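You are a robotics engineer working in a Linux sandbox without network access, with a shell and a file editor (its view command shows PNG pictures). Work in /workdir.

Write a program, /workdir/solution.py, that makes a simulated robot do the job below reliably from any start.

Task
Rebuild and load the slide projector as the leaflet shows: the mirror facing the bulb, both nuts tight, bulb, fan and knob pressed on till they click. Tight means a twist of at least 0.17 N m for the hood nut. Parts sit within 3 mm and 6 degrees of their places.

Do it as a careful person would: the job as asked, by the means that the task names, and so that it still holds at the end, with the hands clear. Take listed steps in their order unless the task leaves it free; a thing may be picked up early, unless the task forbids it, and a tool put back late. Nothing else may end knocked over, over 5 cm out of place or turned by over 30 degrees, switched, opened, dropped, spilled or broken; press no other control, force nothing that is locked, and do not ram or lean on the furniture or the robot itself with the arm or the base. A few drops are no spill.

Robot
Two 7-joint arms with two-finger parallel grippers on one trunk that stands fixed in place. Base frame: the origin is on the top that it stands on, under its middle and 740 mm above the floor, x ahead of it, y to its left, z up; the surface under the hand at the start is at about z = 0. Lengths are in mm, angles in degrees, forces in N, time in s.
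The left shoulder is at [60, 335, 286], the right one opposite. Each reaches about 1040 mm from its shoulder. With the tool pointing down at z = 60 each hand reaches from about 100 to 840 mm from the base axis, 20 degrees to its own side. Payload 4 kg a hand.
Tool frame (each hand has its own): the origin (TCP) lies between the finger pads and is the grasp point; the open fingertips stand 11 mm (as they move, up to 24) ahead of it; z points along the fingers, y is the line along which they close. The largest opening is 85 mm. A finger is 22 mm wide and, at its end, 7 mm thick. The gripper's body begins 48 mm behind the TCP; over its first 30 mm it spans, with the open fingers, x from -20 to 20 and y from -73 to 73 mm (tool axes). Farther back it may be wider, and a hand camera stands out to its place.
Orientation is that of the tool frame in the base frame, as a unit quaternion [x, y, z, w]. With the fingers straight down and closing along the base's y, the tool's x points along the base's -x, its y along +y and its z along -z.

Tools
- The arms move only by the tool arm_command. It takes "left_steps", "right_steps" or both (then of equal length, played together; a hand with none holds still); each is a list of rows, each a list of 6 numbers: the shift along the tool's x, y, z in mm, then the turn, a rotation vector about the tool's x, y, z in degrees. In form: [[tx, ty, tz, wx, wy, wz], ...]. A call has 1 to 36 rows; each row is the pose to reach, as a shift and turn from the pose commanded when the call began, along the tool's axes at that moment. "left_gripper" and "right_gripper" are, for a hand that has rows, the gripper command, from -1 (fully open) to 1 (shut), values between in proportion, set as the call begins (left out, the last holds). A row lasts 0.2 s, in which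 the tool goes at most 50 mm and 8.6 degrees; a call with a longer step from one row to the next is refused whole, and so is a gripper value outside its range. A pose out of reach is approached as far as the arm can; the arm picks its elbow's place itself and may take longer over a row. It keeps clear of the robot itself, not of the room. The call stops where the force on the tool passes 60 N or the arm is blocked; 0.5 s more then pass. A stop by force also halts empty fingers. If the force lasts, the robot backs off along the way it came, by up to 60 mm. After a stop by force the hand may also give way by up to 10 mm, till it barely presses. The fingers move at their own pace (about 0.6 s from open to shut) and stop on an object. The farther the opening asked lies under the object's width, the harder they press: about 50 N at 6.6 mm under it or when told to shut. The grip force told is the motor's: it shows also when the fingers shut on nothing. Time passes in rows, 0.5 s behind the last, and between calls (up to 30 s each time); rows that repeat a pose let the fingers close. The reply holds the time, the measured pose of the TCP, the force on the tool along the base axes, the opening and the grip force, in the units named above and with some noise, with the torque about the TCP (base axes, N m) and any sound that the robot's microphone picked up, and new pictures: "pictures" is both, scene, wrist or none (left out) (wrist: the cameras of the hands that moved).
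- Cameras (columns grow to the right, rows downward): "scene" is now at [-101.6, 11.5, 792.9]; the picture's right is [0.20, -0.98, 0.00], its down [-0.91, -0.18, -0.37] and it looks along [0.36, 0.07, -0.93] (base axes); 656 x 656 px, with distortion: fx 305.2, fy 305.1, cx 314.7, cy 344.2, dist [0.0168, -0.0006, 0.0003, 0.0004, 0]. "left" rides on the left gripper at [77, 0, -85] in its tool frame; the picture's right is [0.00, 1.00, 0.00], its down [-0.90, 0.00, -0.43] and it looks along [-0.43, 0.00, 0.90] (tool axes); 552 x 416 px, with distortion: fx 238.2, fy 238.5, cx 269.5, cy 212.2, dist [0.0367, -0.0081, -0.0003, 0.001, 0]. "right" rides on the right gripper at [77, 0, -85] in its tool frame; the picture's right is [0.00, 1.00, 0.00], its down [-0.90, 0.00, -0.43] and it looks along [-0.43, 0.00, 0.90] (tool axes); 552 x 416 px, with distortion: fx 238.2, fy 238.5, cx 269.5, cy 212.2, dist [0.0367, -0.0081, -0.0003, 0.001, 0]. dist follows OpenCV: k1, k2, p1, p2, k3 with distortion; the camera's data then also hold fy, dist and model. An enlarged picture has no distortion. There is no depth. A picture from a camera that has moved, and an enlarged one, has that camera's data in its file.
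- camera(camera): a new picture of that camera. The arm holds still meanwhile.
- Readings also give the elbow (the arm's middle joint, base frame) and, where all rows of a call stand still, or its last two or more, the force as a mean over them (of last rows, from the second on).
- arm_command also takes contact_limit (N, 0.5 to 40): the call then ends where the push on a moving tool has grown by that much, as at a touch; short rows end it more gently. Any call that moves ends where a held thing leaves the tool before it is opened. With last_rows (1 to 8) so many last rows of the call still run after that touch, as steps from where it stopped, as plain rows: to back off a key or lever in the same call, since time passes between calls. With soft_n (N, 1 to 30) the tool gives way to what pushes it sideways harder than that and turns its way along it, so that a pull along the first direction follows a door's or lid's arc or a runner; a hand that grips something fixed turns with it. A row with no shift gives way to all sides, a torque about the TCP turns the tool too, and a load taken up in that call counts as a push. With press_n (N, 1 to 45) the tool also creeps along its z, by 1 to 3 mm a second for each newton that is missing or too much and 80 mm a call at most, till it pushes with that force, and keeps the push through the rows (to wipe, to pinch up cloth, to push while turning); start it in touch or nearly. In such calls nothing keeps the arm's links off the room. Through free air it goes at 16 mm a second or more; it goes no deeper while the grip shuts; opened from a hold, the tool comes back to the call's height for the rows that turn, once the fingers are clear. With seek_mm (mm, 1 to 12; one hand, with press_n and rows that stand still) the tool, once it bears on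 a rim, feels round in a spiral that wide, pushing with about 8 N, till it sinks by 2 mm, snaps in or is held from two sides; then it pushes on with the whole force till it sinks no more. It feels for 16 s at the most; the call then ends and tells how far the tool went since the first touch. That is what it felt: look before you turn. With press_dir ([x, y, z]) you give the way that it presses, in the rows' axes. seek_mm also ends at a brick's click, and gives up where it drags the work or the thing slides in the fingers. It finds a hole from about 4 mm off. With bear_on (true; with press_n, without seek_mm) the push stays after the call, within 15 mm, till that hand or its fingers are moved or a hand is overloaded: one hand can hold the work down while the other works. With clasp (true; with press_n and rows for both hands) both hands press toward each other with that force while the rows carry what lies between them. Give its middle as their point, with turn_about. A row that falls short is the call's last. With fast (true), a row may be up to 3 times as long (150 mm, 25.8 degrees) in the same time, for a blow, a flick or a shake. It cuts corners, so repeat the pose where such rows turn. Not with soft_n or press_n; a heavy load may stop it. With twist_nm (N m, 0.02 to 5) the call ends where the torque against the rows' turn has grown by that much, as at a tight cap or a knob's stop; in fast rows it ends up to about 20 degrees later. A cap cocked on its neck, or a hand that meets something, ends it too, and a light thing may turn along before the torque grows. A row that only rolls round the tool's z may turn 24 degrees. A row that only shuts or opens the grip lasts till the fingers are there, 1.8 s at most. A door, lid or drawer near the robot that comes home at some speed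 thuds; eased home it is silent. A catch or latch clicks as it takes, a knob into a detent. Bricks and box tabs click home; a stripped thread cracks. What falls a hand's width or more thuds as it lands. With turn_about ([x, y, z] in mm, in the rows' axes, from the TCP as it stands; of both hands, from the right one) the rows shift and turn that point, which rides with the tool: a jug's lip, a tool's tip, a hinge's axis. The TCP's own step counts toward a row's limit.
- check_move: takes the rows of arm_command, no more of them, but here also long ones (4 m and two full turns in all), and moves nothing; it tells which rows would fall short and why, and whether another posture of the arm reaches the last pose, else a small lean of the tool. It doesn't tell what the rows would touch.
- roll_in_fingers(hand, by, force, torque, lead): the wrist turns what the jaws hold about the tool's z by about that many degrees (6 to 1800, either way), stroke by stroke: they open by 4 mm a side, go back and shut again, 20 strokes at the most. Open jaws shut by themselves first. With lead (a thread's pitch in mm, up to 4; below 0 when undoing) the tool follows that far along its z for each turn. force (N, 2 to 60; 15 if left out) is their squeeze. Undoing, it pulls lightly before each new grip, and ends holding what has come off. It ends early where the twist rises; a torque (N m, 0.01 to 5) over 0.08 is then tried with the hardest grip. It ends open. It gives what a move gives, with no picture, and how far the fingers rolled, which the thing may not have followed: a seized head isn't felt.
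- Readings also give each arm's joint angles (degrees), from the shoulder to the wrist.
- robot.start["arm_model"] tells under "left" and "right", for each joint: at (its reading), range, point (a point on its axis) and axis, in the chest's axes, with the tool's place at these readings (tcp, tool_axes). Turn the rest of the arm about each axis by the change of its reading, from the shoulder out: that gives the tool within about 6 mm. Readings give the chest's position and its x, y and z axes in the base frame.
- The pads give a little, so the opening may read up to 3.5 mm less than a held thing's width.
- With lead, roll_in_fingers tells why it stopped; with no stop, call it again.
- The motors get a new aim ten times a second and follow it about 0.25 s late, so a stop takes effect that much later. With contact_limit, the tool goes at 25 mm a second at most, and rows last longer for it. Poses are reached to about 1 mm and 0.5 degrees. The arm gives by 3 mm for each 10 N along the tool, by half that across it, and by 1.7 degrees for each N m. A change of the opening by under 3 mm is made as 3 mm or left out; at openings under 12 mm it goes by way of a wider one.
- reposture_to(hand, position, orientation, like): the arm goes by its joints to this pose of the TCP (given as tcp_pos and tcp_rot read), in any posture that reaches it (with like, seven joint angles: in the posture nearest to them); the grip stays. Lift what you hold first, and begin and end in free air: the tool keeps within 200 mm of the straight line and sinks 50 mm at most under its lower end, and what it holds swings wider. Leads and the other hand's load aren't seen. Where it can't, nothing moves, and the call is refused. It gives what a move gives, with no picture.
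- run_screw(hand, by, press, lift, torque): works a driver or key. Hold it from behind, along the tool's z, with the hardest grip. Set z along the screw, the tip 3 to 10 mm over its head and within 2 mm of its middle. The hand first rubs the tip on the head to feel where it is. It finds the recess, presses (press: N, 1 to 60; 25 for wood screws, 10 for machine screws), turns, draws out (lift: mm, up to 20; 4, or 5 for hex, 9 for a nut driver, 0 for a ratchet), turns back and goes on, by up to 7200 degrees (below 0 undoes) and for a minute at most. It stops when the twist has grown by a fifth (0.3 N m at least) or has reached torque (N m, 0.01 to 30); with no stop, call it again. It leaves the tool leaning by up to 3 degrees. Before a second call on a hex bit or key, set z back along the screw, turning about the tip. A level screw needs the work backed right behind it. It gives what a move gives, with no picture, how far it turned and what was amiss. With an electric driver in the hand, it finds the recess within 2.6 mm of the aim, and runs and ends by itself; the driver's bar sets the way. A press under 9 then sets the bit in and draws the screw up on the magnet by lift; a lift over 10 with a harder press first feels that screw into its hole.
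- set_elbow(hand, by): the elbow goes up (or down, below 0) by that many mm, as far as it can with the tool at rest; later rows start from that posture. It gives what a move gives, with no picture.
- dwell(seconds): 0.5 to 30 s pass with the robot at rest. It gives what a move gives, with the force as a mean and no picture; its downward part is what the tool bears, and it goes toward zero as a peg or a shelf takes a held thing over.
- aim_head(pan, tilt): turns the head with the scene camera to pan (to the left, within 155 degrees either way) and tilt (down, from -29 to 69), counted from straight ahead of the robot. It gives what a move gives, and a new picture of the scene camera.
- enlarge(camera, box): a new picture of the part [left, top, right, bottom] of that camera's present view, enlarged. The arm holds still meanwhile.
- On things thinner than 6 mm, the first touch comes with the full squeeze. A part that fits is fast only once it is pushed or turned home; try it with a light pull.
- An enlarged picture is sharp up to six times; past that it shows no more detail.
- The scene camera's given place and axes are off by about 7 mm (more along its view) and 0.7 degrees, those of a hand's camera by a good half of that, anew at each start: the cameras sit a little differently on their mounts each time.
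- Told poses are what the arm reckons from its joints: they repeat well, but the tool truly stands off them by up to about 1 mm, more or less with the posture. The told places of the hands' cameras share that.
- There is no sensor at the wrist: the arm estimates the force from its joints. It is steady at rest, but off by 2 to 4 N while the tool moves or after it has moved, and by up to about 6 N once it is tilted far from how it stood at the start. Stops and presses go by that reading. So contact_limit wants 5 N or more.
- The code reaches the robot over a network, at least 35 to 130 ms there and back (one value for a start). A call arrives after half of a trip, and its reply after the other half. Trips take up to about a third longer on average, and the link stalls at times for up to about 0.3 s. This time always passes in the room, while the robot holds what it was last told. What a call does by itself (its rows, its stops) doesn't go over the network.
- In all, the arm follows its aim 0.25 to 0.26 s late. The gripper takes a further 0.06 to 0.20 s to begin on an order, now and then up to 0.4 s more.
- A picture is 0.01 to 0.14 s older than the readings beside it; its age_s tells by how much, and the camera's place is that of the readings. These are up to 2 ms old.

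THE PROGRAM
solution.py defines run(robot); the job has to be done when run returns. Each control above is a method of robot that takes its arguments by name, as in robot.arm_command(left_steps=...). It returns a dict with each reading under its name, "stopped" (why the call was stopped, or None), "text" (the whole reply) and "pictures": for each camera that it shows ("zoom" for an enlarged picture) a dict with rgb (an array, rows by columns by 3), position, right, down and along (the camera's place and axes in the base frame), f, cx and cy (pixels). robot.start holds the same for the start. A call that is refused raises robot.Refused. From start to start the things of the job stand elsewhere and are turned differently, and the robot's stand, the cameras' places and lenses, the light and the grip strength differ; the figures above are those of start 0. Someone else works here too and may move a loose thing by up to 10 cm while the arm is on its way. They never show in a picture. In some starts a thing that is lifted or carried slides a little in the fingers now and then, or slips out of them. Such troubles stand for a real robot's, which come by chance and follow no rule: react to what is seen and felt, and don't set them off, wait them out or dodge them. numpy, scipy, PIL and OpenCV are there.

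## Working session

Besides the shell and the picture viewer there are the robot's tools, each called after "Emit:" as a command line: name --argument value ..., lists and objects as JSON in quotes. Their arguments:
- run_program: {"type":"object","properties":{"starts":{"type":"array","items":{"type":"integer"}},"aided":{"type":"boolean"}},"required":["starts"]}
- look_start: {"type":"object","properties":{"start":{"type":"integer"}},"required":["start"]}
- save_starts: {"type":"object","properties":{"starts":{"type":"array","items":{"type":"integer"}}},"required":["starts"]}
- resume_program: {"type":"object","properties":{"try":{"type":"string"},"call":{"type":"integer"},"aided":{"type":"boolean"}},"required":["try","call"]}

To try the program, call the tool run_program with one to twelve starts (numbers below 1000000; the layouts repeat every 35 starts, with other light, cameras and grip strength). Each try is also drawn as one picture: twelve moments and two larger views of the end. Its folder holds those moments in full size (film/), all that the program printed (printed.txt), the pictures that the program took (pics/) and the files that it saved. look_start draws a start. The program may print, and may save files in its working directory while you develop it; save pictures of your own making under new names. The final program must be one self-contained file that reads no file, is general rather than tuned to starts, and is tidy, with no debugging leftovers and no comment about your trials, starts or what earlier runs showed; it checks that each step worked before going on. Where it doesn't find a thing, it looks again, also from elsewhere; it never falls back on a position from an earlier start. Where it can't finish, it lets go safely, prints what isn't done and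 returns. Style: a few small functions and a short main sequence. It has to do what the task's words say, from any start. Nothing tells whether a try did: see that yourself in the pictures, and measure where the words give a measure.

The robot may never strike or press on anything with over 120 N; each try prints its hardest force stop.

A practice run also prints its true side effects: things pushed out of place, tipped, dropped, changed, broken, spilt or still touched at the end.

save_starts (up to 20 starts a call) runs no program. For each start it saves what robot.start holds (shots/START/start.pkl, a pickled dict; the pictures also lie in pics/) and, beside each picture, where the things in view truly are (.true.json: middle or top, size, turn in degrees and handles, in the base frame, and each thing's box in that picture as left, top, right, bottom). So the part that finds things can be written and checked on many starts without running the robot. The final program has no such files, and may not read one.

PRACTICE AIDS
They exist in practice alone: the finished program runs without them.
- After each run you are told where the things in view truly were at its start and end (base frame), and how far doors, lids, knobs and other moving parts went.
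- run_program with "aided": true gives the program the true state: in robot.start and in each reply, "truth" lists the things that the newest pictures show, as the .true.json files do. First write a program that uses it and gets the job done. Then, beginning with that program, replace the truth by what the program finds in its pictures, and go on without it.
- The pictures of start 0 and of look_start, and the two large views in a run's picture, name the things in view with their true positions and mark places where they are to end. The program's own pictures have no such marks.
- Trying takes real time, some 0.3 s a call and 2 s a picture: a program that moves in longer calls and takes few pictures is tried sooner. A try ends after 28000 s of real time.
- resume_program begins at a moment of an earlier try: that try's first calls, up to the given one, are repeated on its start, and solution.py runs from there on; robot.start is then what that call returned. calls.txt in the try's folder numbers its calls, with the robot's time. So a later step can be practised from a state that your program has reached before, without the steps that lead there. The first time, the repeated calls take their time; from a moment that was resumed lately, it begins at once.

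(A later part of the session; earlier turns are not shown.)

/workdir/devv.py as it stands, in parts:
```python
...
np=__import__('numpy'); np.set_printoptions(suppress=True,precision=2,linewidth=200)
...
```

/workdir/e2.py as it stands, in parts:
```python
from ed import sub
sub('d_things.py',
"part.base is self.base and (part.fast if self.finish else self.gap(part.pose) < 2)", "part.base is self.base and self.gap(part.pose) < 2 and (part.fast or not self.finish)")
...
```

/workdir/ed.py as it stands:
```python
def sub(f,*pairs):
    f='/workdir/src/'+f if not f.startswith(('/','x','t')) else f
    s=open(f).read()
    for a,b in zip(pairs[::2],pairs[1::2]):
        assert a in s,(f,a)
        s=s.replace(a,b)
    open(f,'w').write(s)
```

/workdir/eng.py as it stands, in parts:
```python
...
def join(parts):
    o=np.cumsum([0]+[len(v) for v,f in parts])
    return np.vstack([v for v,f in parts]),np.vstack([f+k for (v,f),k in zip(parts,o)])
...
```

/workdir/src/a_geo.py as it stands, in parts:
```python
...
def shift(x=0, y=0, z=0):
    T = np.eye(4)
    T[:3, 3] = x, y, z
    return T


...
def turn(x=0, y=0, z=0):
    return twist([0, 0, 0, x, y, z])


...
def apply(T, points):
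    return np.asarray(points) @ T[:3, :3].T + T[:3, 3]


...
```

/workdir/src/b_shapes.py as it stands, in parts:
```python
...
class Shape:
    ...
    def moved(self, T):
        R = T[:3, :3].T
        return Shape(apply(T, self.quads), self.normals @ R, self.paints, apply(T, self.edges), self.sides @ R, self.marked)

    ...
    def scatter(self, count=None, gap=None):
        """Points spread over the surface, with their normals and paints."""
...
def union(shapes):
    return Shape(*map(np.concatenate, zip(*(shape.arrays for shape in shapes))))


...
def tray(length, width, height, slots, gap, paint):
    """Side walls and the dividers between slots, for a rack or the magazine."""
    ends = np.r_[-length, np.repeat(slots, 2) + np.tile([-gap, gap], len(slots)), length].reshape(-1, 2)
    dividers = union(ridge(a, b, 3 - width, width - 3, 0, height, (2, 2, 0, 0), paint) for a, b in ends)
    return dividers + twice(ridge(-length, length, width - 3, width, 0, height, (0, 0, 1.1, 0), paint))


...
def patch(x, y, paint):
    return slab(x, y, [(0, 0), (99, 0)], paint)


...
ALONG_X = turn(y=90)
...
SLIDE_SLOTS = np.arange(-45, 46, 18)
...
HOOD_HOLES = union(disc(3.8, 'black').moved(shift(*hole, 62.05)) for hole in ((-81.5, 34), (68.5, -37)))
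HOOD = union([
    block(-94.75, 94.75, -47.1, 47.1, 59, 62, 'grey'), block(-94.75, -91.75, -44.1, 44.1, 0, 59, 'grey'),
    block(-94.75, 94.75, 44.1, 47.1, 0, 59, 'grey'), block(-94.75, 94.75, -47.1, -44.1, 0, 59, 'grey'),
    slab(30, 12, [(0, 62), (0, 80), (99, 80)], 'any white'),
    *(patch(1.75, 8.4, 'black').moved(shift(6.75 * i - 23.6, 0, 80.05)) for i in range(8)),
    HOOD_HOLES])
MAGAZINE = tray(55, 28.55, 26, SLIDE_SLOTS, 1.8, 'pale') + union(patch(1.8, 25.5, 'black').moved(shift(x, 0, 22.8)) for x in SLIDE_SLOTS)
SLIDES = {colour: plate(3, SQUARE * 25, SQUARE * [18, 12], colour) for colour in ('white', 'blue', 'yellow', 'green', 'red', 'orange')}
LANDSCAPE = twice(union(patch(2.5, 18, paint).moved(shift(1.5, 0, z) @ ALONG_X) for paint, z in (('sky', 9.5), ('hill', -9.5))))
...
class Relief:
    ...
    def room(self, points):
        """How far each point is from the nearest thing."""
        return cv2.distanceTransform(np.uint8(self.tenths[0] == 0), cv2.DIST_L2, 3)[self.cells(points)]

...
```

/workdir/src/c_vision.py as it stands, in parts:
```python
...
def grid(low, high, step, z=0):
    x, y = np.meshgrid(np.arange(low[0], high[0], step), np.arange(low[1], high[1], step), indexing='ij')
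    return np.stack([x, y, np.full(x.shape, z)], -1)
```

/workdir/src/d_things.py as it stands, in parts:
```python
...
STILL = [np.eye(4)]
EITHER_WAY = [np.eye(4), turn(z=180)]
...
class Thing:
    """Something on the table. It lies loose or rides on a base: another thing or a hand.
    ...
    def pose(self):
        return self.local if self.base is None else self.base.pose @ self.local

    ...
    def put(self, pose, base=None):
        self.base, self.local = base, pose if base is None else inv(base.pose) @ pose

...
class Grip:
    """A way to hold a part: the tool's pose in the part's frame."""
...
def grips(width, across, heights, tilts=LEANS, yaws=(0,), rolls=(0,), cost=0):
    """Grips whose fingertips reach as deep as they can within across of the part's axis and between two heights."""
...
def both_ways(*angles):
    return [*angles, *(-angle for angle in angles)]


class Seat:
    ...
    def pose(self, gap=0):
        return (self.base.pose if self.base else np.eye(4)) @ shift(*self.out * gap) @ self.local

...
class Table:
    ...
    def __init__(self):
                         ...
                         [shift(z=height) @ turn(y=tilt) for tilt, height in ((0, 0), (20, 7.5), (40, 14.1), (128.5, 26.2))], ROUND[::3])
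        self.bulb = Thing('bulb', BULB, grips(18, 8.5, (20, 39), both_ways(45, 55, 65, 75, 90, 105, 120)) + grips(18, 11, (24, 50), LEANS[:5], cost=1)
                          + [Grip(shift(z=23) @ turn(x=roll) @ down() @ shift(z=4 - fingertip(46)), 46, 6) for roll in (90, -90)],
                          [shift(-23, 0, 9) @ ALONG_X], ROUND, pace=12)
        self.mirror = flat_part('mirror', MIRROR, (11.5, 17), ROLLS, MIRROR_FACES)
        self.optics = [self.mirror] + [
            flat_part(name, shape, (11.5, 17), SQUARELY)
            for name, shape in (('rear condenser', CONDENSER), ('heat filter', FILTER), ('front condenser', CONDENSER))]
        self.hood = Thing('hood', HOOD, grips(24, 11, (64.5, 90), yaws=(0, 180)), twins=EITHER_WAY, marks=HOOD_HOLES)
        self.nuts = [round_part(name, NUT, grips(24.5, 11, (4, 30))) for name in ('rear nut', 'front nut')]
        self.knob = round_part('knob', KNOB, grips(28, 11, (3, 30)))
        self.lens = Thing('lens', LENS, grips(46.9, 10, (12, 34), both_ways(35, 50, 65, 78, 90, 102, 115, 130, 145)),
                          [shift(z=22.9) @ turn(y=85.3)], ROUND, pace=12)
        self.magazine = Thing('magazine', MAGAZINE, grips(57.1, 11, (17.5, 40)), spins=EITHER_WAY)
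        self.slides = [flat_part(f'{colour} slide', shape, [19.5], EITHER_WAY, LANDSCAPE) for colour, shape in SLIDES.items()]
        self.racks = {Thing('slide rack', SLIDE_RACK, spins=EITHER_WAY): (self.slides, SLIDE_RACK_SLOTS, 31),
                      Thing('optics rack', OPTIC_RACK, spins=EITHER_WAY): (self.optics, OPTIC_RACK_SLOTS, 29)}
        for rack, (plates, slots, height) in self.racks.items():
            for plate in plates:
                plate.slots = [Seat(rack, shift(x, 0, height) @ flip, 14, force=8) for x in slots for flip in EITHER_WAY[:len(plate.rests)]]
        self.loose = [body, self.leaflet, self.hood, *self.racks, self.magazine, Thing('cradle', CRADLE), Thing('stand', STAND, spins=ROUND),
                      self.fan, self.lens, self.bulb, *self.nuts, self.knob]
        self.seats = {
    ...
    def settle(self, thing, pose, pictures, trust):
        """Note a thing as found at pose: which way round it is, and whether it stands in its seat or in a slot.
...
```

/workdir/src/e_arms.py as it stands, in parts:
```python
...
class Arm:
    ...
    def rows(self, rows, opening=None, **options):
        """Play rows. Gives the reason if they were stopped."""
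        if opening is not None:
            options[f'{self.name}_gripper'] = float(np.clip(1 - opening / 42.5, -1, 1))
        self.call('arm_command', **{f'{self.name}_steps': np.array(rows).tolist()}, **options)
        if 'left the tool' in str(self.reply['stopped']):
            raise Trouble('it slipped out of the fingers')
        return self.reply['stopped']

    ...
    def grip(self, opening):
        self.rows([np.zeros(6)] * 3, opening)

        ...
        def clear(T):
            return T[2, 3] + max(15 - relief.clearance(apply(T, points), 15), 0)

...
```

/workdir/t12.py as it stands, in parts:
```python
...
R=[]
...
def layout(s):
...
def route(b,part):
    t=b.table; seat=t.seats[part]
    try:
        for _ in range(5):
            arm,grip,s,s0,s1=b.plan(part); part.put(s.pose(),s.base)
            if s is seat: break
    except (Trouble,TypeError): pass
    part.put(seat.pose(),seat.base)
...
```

```bash
cd /workdir; cat > e4.py <<'EOF'
from ed import sub
sub('b_shapes.py',
"""MAGAZINE = tray(55, 28.55, 26, SLIDE_SLOTS, 1.8, 'pale') + union(patch(1.8, 25.5, 'black').moved(shift(x, 0, 22.8)) for x in SLIDE_SLOTS)
""", """MAGAZINE = union([tray(55, 28.55, 26, SLIDE_SLOTS, 1.8, 'pale'), patch(55, 28.55, 'pale').moved(shift(z=-.45) @ turn(x=180)),
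                  *(patch(1.8, 25.5, 'black').moved(shift(x, 0, 22.8)) for x in SLIDE_SLOTS)])
""")
sub('d_things.py',
"""        self.hood = Thing('hood', HOOD, grips(24, 11, (64.5, 90), yaws=(0, 180)), twins=EITHER_WAY, marks=HOOD_HOLES)
""", """        self.hood = Thing('hood', HOOD, grips(24, 11, (64.5, 90), yaws=(0, 180)) + grips(60, 14, (64.5, 90), both_ways(45, 55), (90, -90), cost=6),
                          STILL + [shift(z=47.1) @ turn(x=roll) for roll in (90, -90)], twins=EITHER_WAY, marks=HOOD_HOLES)
""",
"""        self.magazine = Thing('magazine', MAGAZINE, grips(57.1, 11, (17.5, 40)), spins=EITHER_WAY)
""", """        self.magazine = Thing('magazine', MAGAZINE, grips(57.1, 11, (17.5, 40)) + grips(57.1, 14, (2, 24), both_ways(45, 55, 125, 135, 168), cost=4)
                              + [Grip(shift(z=13) @ grip.tool, 26, 4) for grip in grips(26, 14, (0, 30), both_ways(12, 45, 55), rolls=(90, -90))],
                              STILL + [shift(z=28.55) @ turn(x=90), shift(z=55) @ ALONG_X, shift(z=26) @ turn(x=180)], EITHER_WAY)
""")
EOF
python3 e4.py
cat > t48.py <<'EOF'
# every stable attitude of every part: does the planner bring it home?
from t12 import *
from scipy.spatial import ConvexHull
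def attitudes(part):
    pts=part.shape.quads.reshape(-1,3); H=ConvexHull(pts); com=part.shape.scatter(2000)[0].mean(0); out=[]
    groups={}
    for eq,sim in zip(H.equations,H.simplices): groups.setdefault(tuple(eq[:3].round(2)+0),[]).append((eq,sim))
    for n,g in groups.items():
        eq=g[0][0]; R=np.eye(4); R[:3,:3]=Rotation.align_vectors([[0,0,-1]],[eq[:3]])[0].as_matrix()
        face=apply(R,pts[np.unique([s for _,s in g])])[:,:2]; c=apply(R,com)
        m=cv2.pointPolygonTest(cv2.convexHull(np.float32(face)),tuple(map(float,c[:2])),True)
        T=shift(-c[0],-c[1],-apply(R,pts)[:,2].min())@R
        if m>-.3 and not any(norm((T@s)[2,:3]-o[2,:3])<.25 for s in part.spins for o,_ in out): out.append((T,np.degrees(np.arctan2(m,apply(T,com)[2]))))
    return out
s=int(sys.argv[1]); b,t=layout(s); want=sys.argv[2].split(',')
for part,seat in t.seats.items():
    if part.name in want:
        relief=t.relief([part]); spots=grid((150,-400),(500,400),20).reshape(-1,3); spot=spots[relief.room(spots).argmax()]
        for T,margin in attitudes(part):
            res=[]
            for yaw in (10,130):
                R.clear(); part.put(shift(*spot)@turn(z=yaw)@T); t.settle(part,part.pose,[],0) if not part.marks else None; route(b,part); res.append(' '.join(r.split(':')[1] for r in R))
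            print(part.name,'up',T[2,:3].round(2),'margin',round(margin),res,flush=True)
    part.put(seat.pose(),seat.base)
EOF
(OMP_NUM_THREADS=1 timeout 560 python3 t48.py 3 hood,magazine,lens,bulb > tmp/o1.txt 2>&1 & OMP_NUM_THREADS=1 timeout 560 python3 t48.py 3 'fan,rear nut,knob,mirror' > tmp/o2.txt 2>&1; wait); cat tmp/o1.txt tmp/o2.txt | cut -c1-200
```

```text
bulb up [0.63 0.77 0.  ] margin 6 ['11.3r0', '11.1r0']
bulb up [0. 0. 1.] margin 9 ['1.5r14', '1.5r14']
bulb up [-0.  0. -1.] margin 19 ['25.4l13* 10.4r8', '25.4l13* 10.4r8']
hood up [0. 0. 1.] margin 47 ['0.2r1', '3.5r1']
hood up [-1.  0.  0.] margin 10 ['14.2r11* 2.3l4', 'infl0']
hood up [0. 1. 0.] margin 22 ['19.0r14* 0.2l0', '19.0r14* 0.2l0']
hood up [1. 0. 0.] margin 13 ['infl0', '12.3r10* 0.4l0']
hood up [ 0. -1.  0.] margin 22 ['14.7l20', 'infl0']
hood up [ 0.    0.46 -0.89] margin 9 ['infl0', 'infl0']
hood up [ 0.   -0.46 -0.89] margin 9 ['infl0', 'infl0']
hood up [-0.  0. -1.] margin 13 ['infl0', 'infl0']
lens up [0.63 0.77 0.08] margin 6 ['3.8r4', '2.1r4']
lens up [-0.  0. -1.] margin 35 ['16.5l16* 2.1r4', '16.5l16* 2.1r4']
lens up [0. 0. 1.] margin 26 ['12.6l0', '12.6l0']
magazine up [1. 0. 0.] margin 13 ['30.7r21* 16.9l5* 4.2r0', '18.9r5* 4.4l0']
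magazine up [-0.  0. -1.] margin 65 ['37.2r10* 17.6r3* 4.4r0', '37.2r10* 17.6r3* 4.4r0']
magazine up [ 0. -1.  0.] margin 24 ['36.6r26* 16.8l5* 4.2r0', '35.7r27* 16.8l5* 4.2r0']
magazine up [0. 0. 1.] margin 66 ['4.2r0', '4.3r0']
fan up [-0.38  0.91 -0.15] margin 10 ['17.6r11* 2.6l4', '16.8l26* 1.0r2']
fan up [-0.3   0.74 -0.6 ] margin 13 ['23.9r17* 3.1r0', '23.8r17* 3.1r0']
fan up [-0.54  0.54 -0.64] margin 1 ['20.6r16* 2.3l2', '21.0r16* 2.3l2']
fan up [-0.1   0.99 -0.04] margin 1 ['12.8r5', '10.6l6']
fan up [0. 0. 1.] margin 70 ['1.1r0', '1.0r0']
fan up [-0.  0. -1.] margin 16 ['33.3l34* 18.5l28* 2.3r4', '35.1l36* 18.5l28* 2.3r4']
mirror up [0. 0. 1.] margin 7 ['1.9r1', '3.2r28']
mirror up [-1.  0.  0.] margin 83 ['29.3r49* 18.9l52', '29.3r49* 18.9l52']
mirror up [1. 0. 0.] margin 83 ['28.7r48* 18.3r53', '20.9r53']
rear nut up [-1.  -0.1  0. ] margin 6 ['12.5r5', '13.0l13']
rear nut up [-0.  0. -1.] margin 64 ['27.4l11* 12.4r5', '27.4l11* 12.4r5']
rear nut up [0. 0. 1.] margin 41 ['1.5r2', '1.5r2']
knob up [-0.88  0.47  0.  ] margin 6 ['13.0r7', '10.7l13']
knob up [0. 0. 1.] margin 58 ['1.5r0', '1.5r0']
knob up [-0.  0. -1.] margin 53 ['26.0l11* 10.9r5', '26.0l11* 10.9r5']
```

```bash
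cd /workdir; for f in runs/02[3458]_start*/log.txt; do awk -v f=$f '/^trouble (hood|magazine) it slipped/{n=$2} n && $1=="match" && $2==n {print f, $0; n=""}' $f; done | sed 's/  */ /g'; grep -c '^trouble .* slipped out of the fingers \[' runs/02[48]_start*/log.txt | tr '\n' ' '; ./sm 028_start15 028_start16 028_start14 | cut -c1-1500
```

```text
runs/025_start107/log.txt match magazine 1.43 [148.9 -5.1 -0.4 -0. 0. 89.5] 
runs/025_start109/log.txt match hood 0.77 [ 415.2 354.6 0.1 0. 0. -149.8] 
runs/025_start111/log.txt match magazine 1.34 [ 412.4 -491.6 0.1 0. 0. -135.3] 
runs/028_start12/log.txt match magazine 0.56 [305.3 76.1 48.2 0. 0. 87.8] 
runs/028_start15/log.txt match hood 0.99 [237.1 70.7 52.7 -8.8 4. -9.3] 
runs/024_start70/log.txt:0 runs/024_start71/log.txt:0 runs/024_start72/log.txt:0 runs/024_start73/log.txt:0 runs/024_start74/log.txt:0 runs/024_start75/log.txt:0 runs/024_start76/log.txt:0 runs/024_start77/log.txt:2 runs/024_start78/log.txt:1 runs/024_start79/log.txt:0 runs/024_start80/log.txt:1 runs/024_start81/log.txt:0 runs/028_start12/log.txt:1 runs/028_start13/log.txt:0 runs/028_start14/log.txt:0 runs/028_start15/log.txt:3 runs/028_start16/log.txt:0 runs/028_start17/log.txt:0 028_start15  L1.21 L1.15 #81| fan:l2 g1.5 p16:1.7! #101| bulb:r7 g-0.2 p16:-0.0! #128| mirr:r0 g-1.8 i1.33 #146| REV[] rear:r0 g-0.6 i1.23 #172| heat:r16 g0.1 p16:0.2 #192| fron:r11 g14.0 p16:17.5 <<front condenser the front condenser does not go home ['body']>> L1.36 L0.45 L0.47 L0.70 L1.09 fron:r20 g0.3 i0.84 #290| REV[] hood:l4 <<hood it slipped out of the fingers []>> L0.99 hood:l1 g-0.8 i1.12 #337| rear:r2 <<rear nut it slipped out of the fingers []>> L1.21 rear:l11* g-0.9 L1.18 rear:r5 <<rear nut it slipped out of the fingers []>> L1.20 rear:r14* g0.1 L1.26 rear:l6 g6.2 T1.0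 #449| fron:l1 g5.6 T0.0 #472| knob:l2 g0.9 p16:3.0 p30:1.7! #498| lens:r4 g1.3 p8:1.7 p13:1.7 #521| maga:l0 g4.6 i1.29 #541| whit:l0 g-0.2 i1.16 #560| blue:l0 g-0.6 i1.22 #579| yell:l0 g-0.2 i1.21 #598| gree:l0 g-0.5 i1.06 #617| red:l0 g-0.0 i1.03 #636| oran:l0 g0.4 i1.15 #655| REV[] REV[] #675|
028_start16  L1.23 L1.31 #79| fan:l0 g0.9 p16:1.3 p30:0.0! #101| bulb:r8 g-0.7 p16:0.9 p30:-0.2! #131| mirr:r33 g-0.9 i1.02 #151| REV[] rear:r18 g-0.6 i0.90 #177| heat:r15 g0.1 p16:0.1 #196| fron:r9 g-0.0 i0.80 #216| REV[] hood:r5 g-0.4 i1.04 #240| rear:r2 g6.2 T0.6 #262| fron:r2 g5.6 T-1.9 #285| knob:r2 g0.9 p16:0.9 p30:0.0! #308| lens:l4 g1.6 p8:1.4 #331| maga:r2* g0.1 L1.39 maga:r0 g2.2 i1.14 #370| whit:r11 g15.4 p16:16.7 <<white slide the white slide does not go home ['body']>> L1.12 L0.55 L0.53 L0.55 L0.36 L0.47 <<white slide the white slide is not to be seen ['white slide']>> L1.01 whit:r11 g-0.0 i0.95 #479| blue:l0 g-0.6 i1.22 #499| yell:r11 g-0.4 i0.96 #520| gree:l0 g-1.0 i1.03 #540| red:r11 g0.0 i0.89 #560| oran:l9 g0.3 i0.92 #581| REV[] REV[] #601|
028_start14  L1.30 L1.13 #81| fan:l6 g0.9 p16:-2.8 p30:-4.2! #104| bulb:l1* <<bulb the bulb is not in the fingers ['bulb']>> L1.15 bulb:l9 g-0.6 p16:0.7 p30:-0.3! #143| mirr:r33 g-0.3 i1.13 #164| REV[] rear:l18 g-0.3 i1.07 #190| heat:l18 g6.3 p16:-1.0 #210| fron:l18 g-0.0 i1.04 #227| REV[] hood:l1 g0.7 i1.16 #251| rear:l4 g5.9 T1.4 #275| fron:l0 g5.8 T1.3 #298| knob:l0 g1.2 p16:0.2 p30:0.2 p40:-0.7! #322| lens:r4 g0.8 p8:0.7 #344| maga:r0 g1.2 i1.20 #361| whit:l0 g-0.2 i1.15 #382| blue:l0 g-0.7 i1.24 #401| yell:l0 g-0.1 i1.22 #420| gree:l0 g-0.1 i1.03 #439| red:l0 g0.0 i0.94 #458| oran:l0 g-0.2 i1.18 #477| REV[] REV[] #493|
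```

```bash
cd /workdir; sed -n '/^plan white slide/,/^trouble/{p;/^trouble/q}' runs/028_start16/log.txt | sed -e 's/arm_command //; s/the force on the tool changed.*/TOUCH/; s/  */ /g' | cut -c1-260; sed -n '/^plan front cond/,/^trouble/{p;/^trouble/q}' runs/028_start15/log.txt | sed -e 's/arm_command //; s/the force on the tool changed.*/TOUCH/; s/  */ /g' | cut -c1-260
```

```text
plan white slide 6.48 5.09 right 11 0 
 #371 t=1163.2 right 12 [-25.7 181. -16.2 -1.6 -25.3 -9.3] {'right_gripper': 0.6235294117647059} -> [219.5, -287.1, 167.8] F[-0.5, -1.0, 1.8] o15.5 q[ 4 14 -9 128 0 63 -5] 
refit slide rack 1.27 [-0.16 -0. -0.28] [-0.01 0.05 -0.27] [76]
 #373 t=1167.0 right 14 [-11.1 0.5 77.9 0.1 -0.1 0.7] -> [176.0, -294.3, 101.3] F[0.5, -0.7, 1.0] o15.5 q[ 5 22 -9 140 1 44 -8] 
 #374 t=1168.0 right 2 [ 0.7 -0.6 -1. 0.1 0.4 -0.4] {'contact_limit': 10} -> [177.7, -293.5, 102.0] F[-0.8, -1.2, 1.2] o15.5 q[ 4 21 -9 140 1 44 -7] 
 #375 t=1170.0 right 7 [ 9.9 0.1 23.1 -0.1 -0.3 0.4] {'contact_limit': 8} -> [177.1, -292.9, 77.2] F[-1.2, 1.4, -0.8] o15.5 q[ 5 26 -9 141 2 37 -8] 
 #376 t=1171.5 right 3 [0. 0. 0. 0. 0. 0.] {'right_gripper': 1.0} -> [177.1, -292.9, 77.2] F[-1.1, 1.3, -0.9] o2.7 q[ 5 26 -9 141 2 37 -8] 
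 #377 t=1174.3 right 11 [-12.6 -0.1 -27.2 0. 0. 0. ] {'contact_limit': 14} -> [177.0, -293.5, 106.9] F[-1.0, -0.7, 0.0] o2.7 q[ 4 20 -9 140 0 45 -7] 
 #378 t=1178.9 right 20 [ 17.4 -191.2 -83.8 -34.1 -0.4 -73.8] -> [202.6, -96.4, 174.9] F[-0.3, 0.0, 2.8] o2.7 q[ 43 28 -34 110 20 74 1] 
held white slide 0.99 [ 0.04 -0.35 -0.05 -0.59 -0.39 -0.12] [77]
there body 0.79 [ 0.85 -0.63 0.42 -0.07] 
pin magazine 0.94 [ 0.02 -0.26 -0.04 0.12] [78]
 #380 t=1182.5 right 4 [ 7.9 1.7 22. 0.5 0.6 0.3] {'contact_limit': 10} -> [204.0, -98.6, 151.9] F[-1.6, -0.5, 2.3] o2.7 q[ 43 30 -33 112 21 70 0] 
held white slide 0.96 [ 0.04 0.02 0.04 0.14 -0.06 0.03] [79]
there body 0.74 [-0.36 1.15 0.73 0.01] 
pin magazine 0.81 [ 0.04 0.56 -0.11 0.11] [80]
 #382 t=1185.3 right 3 [ 6. -0.1 8.3 -0.3 0.2 0. ] {'contact_limit': 10} -> [204.3, -97.5, 141.8] F[-0.4, -0.1, 1.6] o2.7 q[ 43 30 -33 112 22 68 0] 
 #383 t=1187.2 right 20 [16.3 0. 34.3 -0.2 -0.2 -0. ] {'contact_limit': 12} -> [204.7, -97.2, 136.5] F[0.0, -2.3, 1.6] o2.7 q[ 44 31 -32 113 23 67 -1] ["stopped in row 7 (right hand): TOUCH
 #384 t=1204.4 right 2 [0. 0. 0. 0. 0. 0.] {'press_n': 11, 'seek_mm': 4, 'press_dir': [0.4107058571577749, 0.006705712599987455, 0.9117432381514019]} -> [202.1, -101.8, 131.4] F[0.5, -0.4, 7.4] o3.1 q[ 45 31 -32 115 24 65 -1] ['the right tool went since the fi
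gap white slide 15.49 [-0.98 -4.84 15.49] False 
 #385 t=1206.2 right 3 [0. 0. 0. 0. 0. 0.] {'right_gripper': 0.7058823529411764} -> [201.9, -102.1, 131.9] F[-0.2, -2.1, 0.8] o12.8 q[ 45 31 -32 115 23 65 -1] 
 #386 t=1208.1 right 7 [-18.3 0. -41.1 0. 0. -0. ] -> [201.1, -102.5, 173.8] F[1.5, -0.6, 0.3] o12.8 q[ 43 26 -34 111 20 72 3] 
 #387 t=1211.9 right 12 [ 6.7 2.5 22.9 6.1 24. 31. ] {'right_gripper': 1.0} -> [203.0, -106.1, 150.2] F[-1.0, -1.0, 0.8] o0.0 q[ 31 11 -30 131 9 40 -8] 
 #388 t=1212.9 right 2 [ 0.4 0.1 0.1 0.1 -0.1 0.1] {'contact_limit': 10} -> [203.3, -105.0, 150.2] F[-1.2, -2.6, 1.4] o0.0 q[ 31 11 -30 131 9 40 -9] 
 #389 t=1215.9 right 25 [-0.8 0.4 47.6 0.1 -0.1 -0.4] {'contact_limit': 16} -> [204.4, -105.5, 135.4] F[-0.1, -1.8, 3.4] o0.0 q[ 32 13 -29 132 11 36 -11] ["stopped in row 12 (right hand): TOUCH
press 16 16.78 0 
 #390 t=1217.4 right 5 [ -0.6 -0.7 -29.7 0.2 -0.6 0.1] -> [202.4, -106.0, 164.2] F[-0.5, -0.4, -0.3] o0.0 q[ 30 10 -31 129 7 44 -6] 
trouble white slide the white slide does not go home ['body'] 
plan front condenser 7.46 2.05 right 11 0 
 #193 t=445.4 right 9 [ 78.2 -58.5 -13. 8.5 -6.2 37.1] {'right_gripper': 0.5529411764705883} -> [266.3, 165.2, 154.4] F[-1.3, -1.1, 0.7] o18.8 q[ 75 41 24 79 -28 69 -24] 
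 #194 t=447.6 right 8 [ 16.7 -126.9 6.6 4.9 -13.7 36.8] {'right_gripper': 0.5529411764705883} -> [239.4, 290.5, 159.0] F[-1.8, -0.6, 1.0] o18.8 q[ 71 57 24 48 -44 87 -67] 
refit optics rack 1.17 [ 0.41 0.38 -0.35] [0.02 0. 0.05] [32]
 #196 t=449.9 right 7 [-12. -0.1 76.1 0.1 -0.3 -0.1] -> [198.5, 302.7, 94.7] F[-1.2, 0.5, 0.8] o18.8 q[ 75 60 23 55 -46 78 -64] 
 #197 t=450.9 right 2 [ 0.5 -0.5 1.2 -0. 0.3 0. ] {'contact_limit': 10} -> [199.1, 303.6, 93.8] F[-2.4, 0.3, 1.4] o18.8 q[ 75 60 23 55 -46 78 -65] 
 #198 t=452.8 right 7 [10.4 0.5 23.2 -0. -0.2 -0.1] {'contact_limit': 8} -> [198.4, 303.7, 68.3] F[-1.1, 1.2, 2.0] o18.8 q[ 75 62 22 56 -46 75 -64] 
 #199 t=454.4 right 3 [0. 0. 0. 0. 0. 0.] {'right_gripper': 1.0} -> [198.4, 303.7, 68.3] F[-1.1, 1.2, 2.1] o6.0 q[ 75 62 22 56 -46 75 -64] 
 #200 t=457.3 right 12 [-12.6 0. -27.2 -0. 0. -0. ] {'contact_limit': 14} -> [198.1, 303.9, 98.6] F[-2.3, 1.1, -0.8] o6.0 q[ 75 60 23 55 -45 78 -65] 
 #201 t=460.2 right 11 [ 59.2 95.2 -98.1 -15.5 9.3 -49.4] -> [261.2, 184.4, 161.7] F[-2.2, 1.8, -1.0] o6.0 q[ 73 49 21 62 -23 85 -18] 
 #202 t=462.8 right 10 [-39.7 108.7 -25. -19.5 -10.7 -48.4] -> [296.1, 75.4, 191.1] F[0.4, 0.9, -0.9] o6.0 q[73 45 16 67 0 91 26] 
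held front condenser 0.97 [ 3.12 0.22 2.21 0.16 -5.57 0.14] [33]
there body 0.65 [-0.16 -0.01 0.44 0.01] 
pin body 0.67 [ 0.02 -0.05 -0.09 -0.01] [34]
 #204 t=466.8 right 8 [20.3 0.4 48.8 -0.1 5.5 -0.4] {'contact_limit': 10} -> [296.7, 73.2, 138.4] F[0.7, 0.7, 0.1] o6.0 q[73 44 16 78 -2 77 28] 
held front condenser 0.99 [-0.01 -0.01 0.06 -0.08 0.04 -0.02] [35]
there body 0.62 [ 0.32 0.24 0.77 -0.04] 
pin body 0.67 [-0.01 0. 0.02 -0. ] [36]
 #206 t=469.1 right 3 [ 3.6 0.4 8.9 -0.1 0.1 0.3] {'contact_limit': 10} -> [297.7, 73.5, 129.2] F[0.6, 0.8, 0.6] o6.0 q[73 45 16 78 -2 76 27] 
 #207 t=471.4 right 20 [12.1 -1. 34.3 0.4 0. -0.3] {'contact_limit': 12} -> [297.2, 73.4, 120.6] F[0.5, -0.2, 1.0] o6.0 q[73 45 15 79 -2 74 27] ["stopped in row 9 (right hand): TOUCH
 #208 t=488.6 right 2 [0. 0. 0. 0. 0. 0.] {'press_n': 11, 'seek_mm': 4, 'press_dir': [0.32750257422162166, -0.008391724783403467, 0.9448130200380184]} -> [298.2, 70.9, 119.0] F[3.6, 8.9, 5.1] o6.0 q[72 44 13 82 0 71 29] ['the right tool went since the first to
gap front condenser 14.05 [ 2.04 -1.55 14.05] False 
 #209 t=490.3 right 3 [0. 0. 0. 0. 0. 0.] {'right_gripper': 0.6941176470588235} -> [298.2, 70.9, 118.9] F[1.1, 1.1, -0.1] o12.8 q[72 44 13 82 0 71 29] 
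 #210 t=492.3 right 7 [-13.8 0.6 -42.8 0. 0. 0. ] -> [297.1, 65.5, 159.5] F[0.1, -0.4, -0.6] o12.8 q[72 41 13 79 1 78 30] 
 #211 t=495.7 right 12 [ 7.6 -0.2 17.1 5.8 18.4 33.8] {'right_gripper': 1.0} -> [297.3, 67.2, 140.5] F[0.2, 0.5, 0.8] o0.0 q[ 71 32 18 98 -12 52 8] 
 #212 t=496.6 right 2 [-0.3 -0.2 -0.3 0.2 0.1 0. ] {'contact_limit': 10} -> [297.0, 67.2, 141.0] F[-1.7, 0.8, 0.6] o0.0 q[ 71 31 18 98 -12 52 9] 
 #213 t=499.6 right 25 [-0.4 0.1 46.2 -0.1 -0.3 0. ] {'contact_limit': 16} -> [297.1, 67.4, 128.3] F[-0.6, 0.1, 2.4] o0.0 q[ 70 32 17 99 -12 50 9] ["stopped in row 12 (right hand): TOUCH
press 16 17.52 0 
 #214 t=501.1 right 5 [ -0.2 -0.1 -27.5 -0.3 -0.3 0. ] -> [296.4, 66.6, 155.7] F[-0.2, 1.4, -0.9] o0.0 q[ 71 30 18 97 -11 55 8] 
trouble front condenser the front condenser does not go home ['body'] 
```

```bash
cd /workdir; grep -h "seek_mm" runs/02[3458]_start*/log.txt -A1 | sed -e "s/.*\] \['the/the/; s/  */ /g" | grep -v '^--' | paste - - | cut -c1-420; ./dm 028_start16 2 0.9 79 80 >/dev/null; cp tmp/m.jpg tmp/m1.jpg; ./dm 028_start15 2 0.9 35 36 > /dev/null; python3 -c "
import cv2,numpy as np
cv2.imwrite('tmp/m.jpg',np.vstack([cv2.imread('tmp/m1.jpg'),cv2.imread('tmp/m.jpg')]))"
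```

```text
the left tool went since the first touch: [-0.1, 0.0, -9.0]', 'stopped in row 2 (left hand): it sank and bears again, or is held from two sides; the commanded pose is now the measured one']	gap fan 1.44 [-0.01 0.81 1.44] False 
the right tool went since the first touch: [-1.5, -1.6, -9.8]', 'stopped in row 2 (right hand): it sank and bears again, or is held from two sides; the commanded pose is now the measured one']	gap fan 0.00 [0.94 1.06 0. ] False 
the right tool went since the first touch: [-0.1, 1.7, -9.6]', 'stopped in row 2 (right hand): it sank and bears again, or is held from two sides; the commanded pose is now the measured one']	gap knob 2.91 [ 0.15 -1.78 2.91] False 
the left tool went since the first touch: [-3.2, -5.7, -2.6]']	gap blue slide 13.04 [ 2.08 5.77 13.04] False 
the right tool went since the first touch: [1.3, -0.8, -20.3]', 'stopped in row 2 (right hand): it sank and bears again, or is held from two sides; the commanded pose is now the measured one']	gap rear condenser -0.09 [ 0.55 -0.18 -0.09] False 
the right tool went since the first touch: [-3.5, -2.2, -7.0]', 'stopped in row 2 (right hand): it sank and bears again, or is held from two sides; the commanded pose is now the measured one']	gap magazine -0.79 [ 1.68 -2.15 -0.79] False 
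the right tool went since the first touch: [-2.2, 0.9, -21.8]', 'stopped in row 2 (right hand): it sank and bears again, or is held from two sides; the commanded pose is now the measured one']	gap white slide -2.50 [-1.03 -2.21 -2.5 ] False 
the right tool went since the first touch: [-3.6, -3.6, -4.6]']	gap red slide 11.26 [ 2.91 -3.48 11.26] False 
the left tool went since the first touch: [-0.7, 2.3, -7.1]', 'stopped in row 2 (left hand): it sank and bears again, or is held from two sides; the commanded pose is now the measured one']	gap rear nut 3.52 [-1.91 0.4 3.52] False 
the right tool went since the first touch: [-0.4, -0.3, -8.9]', 'stopped in row 2 (right hand): it sank and bears again, or is held from two sides; the commanded pose is now the measured one']	gap knob 1.44 [0.15 0.04 1.44] False 
the left tool went since the first touch: [-0.5, -1.0, -9.5]', 'stopped in row 2 (left hand): it sank and bears again, or is held from two sides; the commanded pose is now the measured one']	gap fan 0.67 [0.71 0.36 0.67] False 
the left tool went since the first touch: [-1.6, -3.8, -2.8]']	gap rear condenser 17.16 [ 3.49 -1.82 17.16] False 
the left tool went since the first touch: [-0.1, 1.8, -7.1]', 'stopped in row 2 (left hand): it sank and bears again, or is held from two sides; the commanded pose is now the measured one']	gap rear nut 6.09 [-1.32 0.29 6.09] False 
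the right tool went since the first touch: [-0.8, -0.6, 0.1]', 'stopped in row 2 (right hand): it sank and bears again, or is held from two sides; the commanded pose is now the measured one']	gap knob 1.58 [ 0.41 -0.01 1.58] False 
the right tool went since the first touch: [-2.7, -2.8, -5.6]', 'stopped in row 2 (right hand): it sank and bears again, or is held from two sides; the commanded pose is now the measured one']	gap magazine 1.09 [ 2.69 -1.96 1.09] False 
the left tool went since the first touch: [-0.8, 0.4, -7.8]', 'stopped in row 2 (left hand): it sank and bears again, or is held from two sides; the commanded pose is now the measured one']	gap fan 1.20 [-0.34 0.59 1.2 ] False 
the right tool went since the first touch: [-0.6, -0.3, -6.9]', 'stopped in row 2 (right hand): it sank and bears again, or is held from two sides; the commanded pose is now the measured one']	gap rear nut 6.41 [0.69 0.29 6.41] False 
the left tool went since the first touch: [0.1, 0.4, -10.0]', 'heard: snap', 'stopped in row 2 (left hand): it sank and bears again, or is held from two sides; the commanded pose is now the measured one']	gap fan 0.66 [-0.31 -0.16 0.66] True 
the right tool went since the first touch: [0.1, 0.8, 0.1]', 'stopped in row 2 (right hand): it sank and bears again, or is held from two sides; the commanded pose is now the measured one']	gap knob 2.15 [ 0.67 -1.22 2.15] False 
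the right tool went since the first touch: [-0.4, -0.8, -8.5]', 'stopped in row 2 (right hand): it sank and bears again, or is held from two sides; the commanded pose is now the measured one']	gap fan 0.37 [0.75 0.65 0.37] False 
the left tool went since the first touch: [2.6, 0.2, -7.2]', 'stopped in row 2 (left hand): it sank and bears again, or is held from two sides; the commanded pose is now the measured one']	gap rear nut 5.94 [-2.6 0.16 5.94] False 
the left tool went since the first touch: [-0.7, 4.8, -7.1]', 'stopped in row 2 (left hand): it sank and bears again, or is held from two sides; the commanded pose is now the measured one']	gap magazine 1.52 [ 0.18 -3.31 1.52] False 
the left tool went since the first touch: [0.9, 1.3, 0.0]', 'stopped in row 2 (left hand): it sank and bears again, or is held from two sides; the commanded pose is now the measured one']	gap rear condenser -1.88 [-1.9 0.71 -1.88] False 
the right tool went since the first touch: [-0.5, -1.1, -8.9]', 'stopped in row 2 (right hand): it sank and bears again, or is held from two sides; the commanded pose is now the measured one']	gap knob 1.44 [ 0.63 -0.17 1.44] False 
the left tool went since the first touch: [3.5, -3.2, 0.1]']	gap white slide 19.20 [ 3.37 4.13 19.2 ] False 
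the left tool went since the first touch: [0.6, 5.1, -2.2]']	gap white slide 18.93 [-5.05 0.81 18.93] False 
the left tool went since the first touch: [-2.6, -3.3, -2.6]']	gap white slide 19.06 [ 3.7 -1.9 19.06] False 
the left tool went since the first touch: [-0.5, 0.0, -8.6]', 'stopped in row 2 (left hand): it sank and bears again, or is held from two sides; the commanded pose is now the measured one']	gap fan 1.15 [0.16 0.34 1.15] False 
the right tool went since the first touch: [-0.6, -1.5, -9.5]', 'stopped in row 2 (right hand): it sank and bears again, or is held from two sides; the commanded pose is now the measured one']	gap fan 0.79 [-0.1 1.41 0.79] False 
the left tool went since the first touch: [3.9, -1.6, -2.2]']	gap rear condenser 15.83 [-3.81 2.1 15.83] False 
the left tool went since the first touch: [-1.5, -2.0, -1.7]']	gap rear condenser 14.15 [ 1.27 2.13 14.15] False 
the left tool went since the first touch: [-0.6, 3.0, -20.0]', 'stopped in row 2 (left hand): it sank and bears again, or is held from two sides; the commanded pose is now the measured one']	gap rear condenser -1.63 [-2.07 0.3 -1.63] False 
the left tool went since the first touch: [-1.4, -0.2, -10.6]', 'stopped in row 2 (left hand): it sank and bears again, or is held from two sides; the commanded pose is now the measured one']	gap heat filter 8.35 [ 0.48 -0.77 8.35] False 
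the right tool went since the first touch: [-0.8, -0.6, 0.2]', 'stopped in row 2 (right hand): it sank and bears again, or is held from two sides; the commanded pose is now the measured one']	gap knob 1.64 [-0.23 -0.51 1.64] False 
the right tool went since the first touch: [-1.9, 0.2, -20.2]', 'stopped in row 2 (right hand): it sank and bears again, or is held from two sides; the commanded pose is now the measured one']	gap rear condenser -0.39 [ 1.8 -0.71 -0.39] False 
the right tool went since the first touch: [0.9, 0.9, -14.5]', 'stopped in row 2 (right hand): it sank and bears again, or is held from two sides; the commanded pose is now the measured one']	gap green slide -0.28 [ 0.61 -1.08 -0.28] False 
the left tool went since the first touch: [0.2, -0.3, -6.9]', 'stopped in row 2 (left hand): it sank and bears again, or is held from two sides; the commanded pose is now the measured one']	gap bulb -0.45 [-0.32 -1.08 -0.45] False 
the right tool went since the first touch: [-0.9, -0.9, 0.3]', 'stopped in row 2 (right hand): it sank and bears again, or is held from two sides; the commanded pose is now the measured one']	gap knob 1.80 [ 0.11 -0.19 1.8 ] False 
the right tool went since the first touch: [0.9, -0.8, -8.9]', 'stopped in row 2 (right hand): it sank and bears again, or is held from two sides; the commanded pose is now the measured one']	gap fan 1.61 [0.51 0.68 1.61] False 
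the right tool went since the first touch: [-0.3, -0.1, -0.3]', 'stopped in row 2 (right hand): it sank and bears again, or is held from two sides; the commanded pose is now the measured one']	gap rear nut 5.06 [0.23 0.01 5.06] False 
the right tool went since the first touch: [-3.9, -0.9, -7.2]', 'stopped in row 2 (right hand): it sank and bears again, or is held from two sides; the commanded pose is now the measured one']	gap magazine 1.22 [ 0.7 -2.53 1.22] False 
the right tool went since the first touch: [-2.8, -0.7, -20.0]', 'stopped in row 2 (right hand): it sank and bears again, or is held from two sides; the commanded pose is now the measured one']	gap rear condenser -2.00 [ 1.92 0.51 -2. ] False 
the right tool went since the first touch: [0.1, -1.4, -9.2]', 'stopped in row 2 (right hand): it sank and bears again, or is held from two sides; the commanded pose is now the measured one']	gap fan 1.09 [1.05 0.02 1.09] False 
the right tool went since the first touch: [-0.7, -1.4, -20.0]', 'stopped in row 2 (right hand): it sank and bears again, or is held from two sides; the commanded pose is now the measured one']	gap mirror -1.97 [ 1.09 -0.31 -1.97] False 
the right tool went since the first touch: [-2.0, 1.3, -6.2]', 'stopped in row 2 (right hand): it sank and bears again, or is held from two sides; the commanded pose is now the measured one']	gap bulb -0.16 [-2.27 -2.11 -0.16] False 
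the right tool went since the first touch: [0.3, -0.8, -8.8]', 'stopped in row 2 (right hand): it sank and bears again, or is held from two sides; the commanded pose is now the measured one']	gap knob 1.24 [0.53 0.01 1.24] False 
the left tool went since the first touch: [0.9, -0.2, -14.8]', 'stopped in row 2 (left hand): it sank and bears again, or is held from two sides; the commanded pose is now the measured one']	gap heat filter 0.15 [-0.25 -0.8 0.15] False 
the left tool went since the first touch: [-0.3, -0.1, -19.8]', 'stopped in row 2 (left hand): it sank and bears again, or is held from two sides; the commanded pose is now the measured one']	gap front condenser -0.46 [ 0.06 -0.8 -0.46] False 
the right tool went since the first touch: [-0.5, -0.8, -1.3]', 'stopped in row 2 (right hand): it sank and bears again, or is held from two sides; the commanded pose is now the measured one']	gap rear nut 4.69 [-0.04 0.23 4.69] False 
the right tool went since the first touch: [-0.5, -1.3, -9.5]', 'stopped in row 2 (right hand): it sank and bears again, or is held from two sides; the commanded pose is now the measured one']	gap knob 1.22 [ 0.2 -0.24 1.22] False 
the right tool went since the first touch: [0.6, 43.1, 0.8]', 'stopped in row 2 (right hand): it sank and bears again, or is held from two sides; the commanded pose is now the measured one']	gap lens -0.19 [-1.77 -0.66 -0.19] False 
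the left tool went since the first touch: [-1.8, -1.2, -9.4]', 'stopped in row 2 (left hand): it sank and bears again, or is held from two sides; the commanded pose is now the measured one']	gap heat filter 6.34 [-1.42 0.18 6.34] False 
the right tool went since the first touch: [-1.4, -3.5, -6.0]', 'stopped in row 2 (right hand): it sank and bears again, or is held from two sides; the commanded pose is now the measured one']	gap bulb -0.27 [-2.14 -3.66 -0.27] False 
the right tool went since the first touch: [0.8, -2.7, -1.4]']	gap front condenser 14.05 [ 2.04 -1.55 14.05] False 
the left tool went since the first touch: [1.0, -1.1, -11.7]', 'stopped in row 2 (left hand): it sank and bears again, or is held from two sides; the commanded pose is now the measured one']	gap knob 0.92 [ 0.75 -0.57 0.92] False 
the left tool went since the first touch: [-0.2, 0.8, -8.7]', 'stopped in row 2 (left hand): it sank and bears again, or is held from two sides; the commanded pose is now the measured one']	gap fan 0.95 [-0.68 0.08 0.95] False 
the right tool went since the first touch: [-0.1, 2.3, -5.8]', 'stopped in row 2 (right hand): it sank and bears again, or is held from two sides; the commanded pose is now the measured one']	gap bulb -0.70 [ 0.35 2.34 -0.7 ] False 
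the right tool went since the first touch: [0.0, -0.1, -8.7]', 'stopped in row 2 (right hand): it sank and bears again, or is held from two sides; the commanded pose is now the measured one']	gap knob 0.94 [0.25 0.05 0.94] False 
the right tool went since the first touch: [-2.4, -4.6, -5.1]']	gap white slide 15.49 [-0.98 -4.84 15.49] False 
the left tool went since the first touch: [-1.6, 0.3, -19.6]', 'stopped in row 2 (left hand): it sank and bears again, or is held from two sides; the commanded pose is now the measured one']	gap front condenser 0.35 [-0.19 0. 0.35] False 
the right tool went since the first touch: [34.5, 26.9, 3.3]', 'stopped in row 2 (right hand): it sank and bears again, or is held from two sides; the commanded pose is now the measured one']	gap lens -0.12 [-2.65 -0.4 -0.12] False 
the left tool went since the first touch: [-2.9, 3.8, -6.9]', 'stopped in row 2 (left hand): it sank and bears again, or is held from two sides; the commanded pose is now the measured one']	gap magazine 0.95 [-0.45 -2.72 0.95] False 
```

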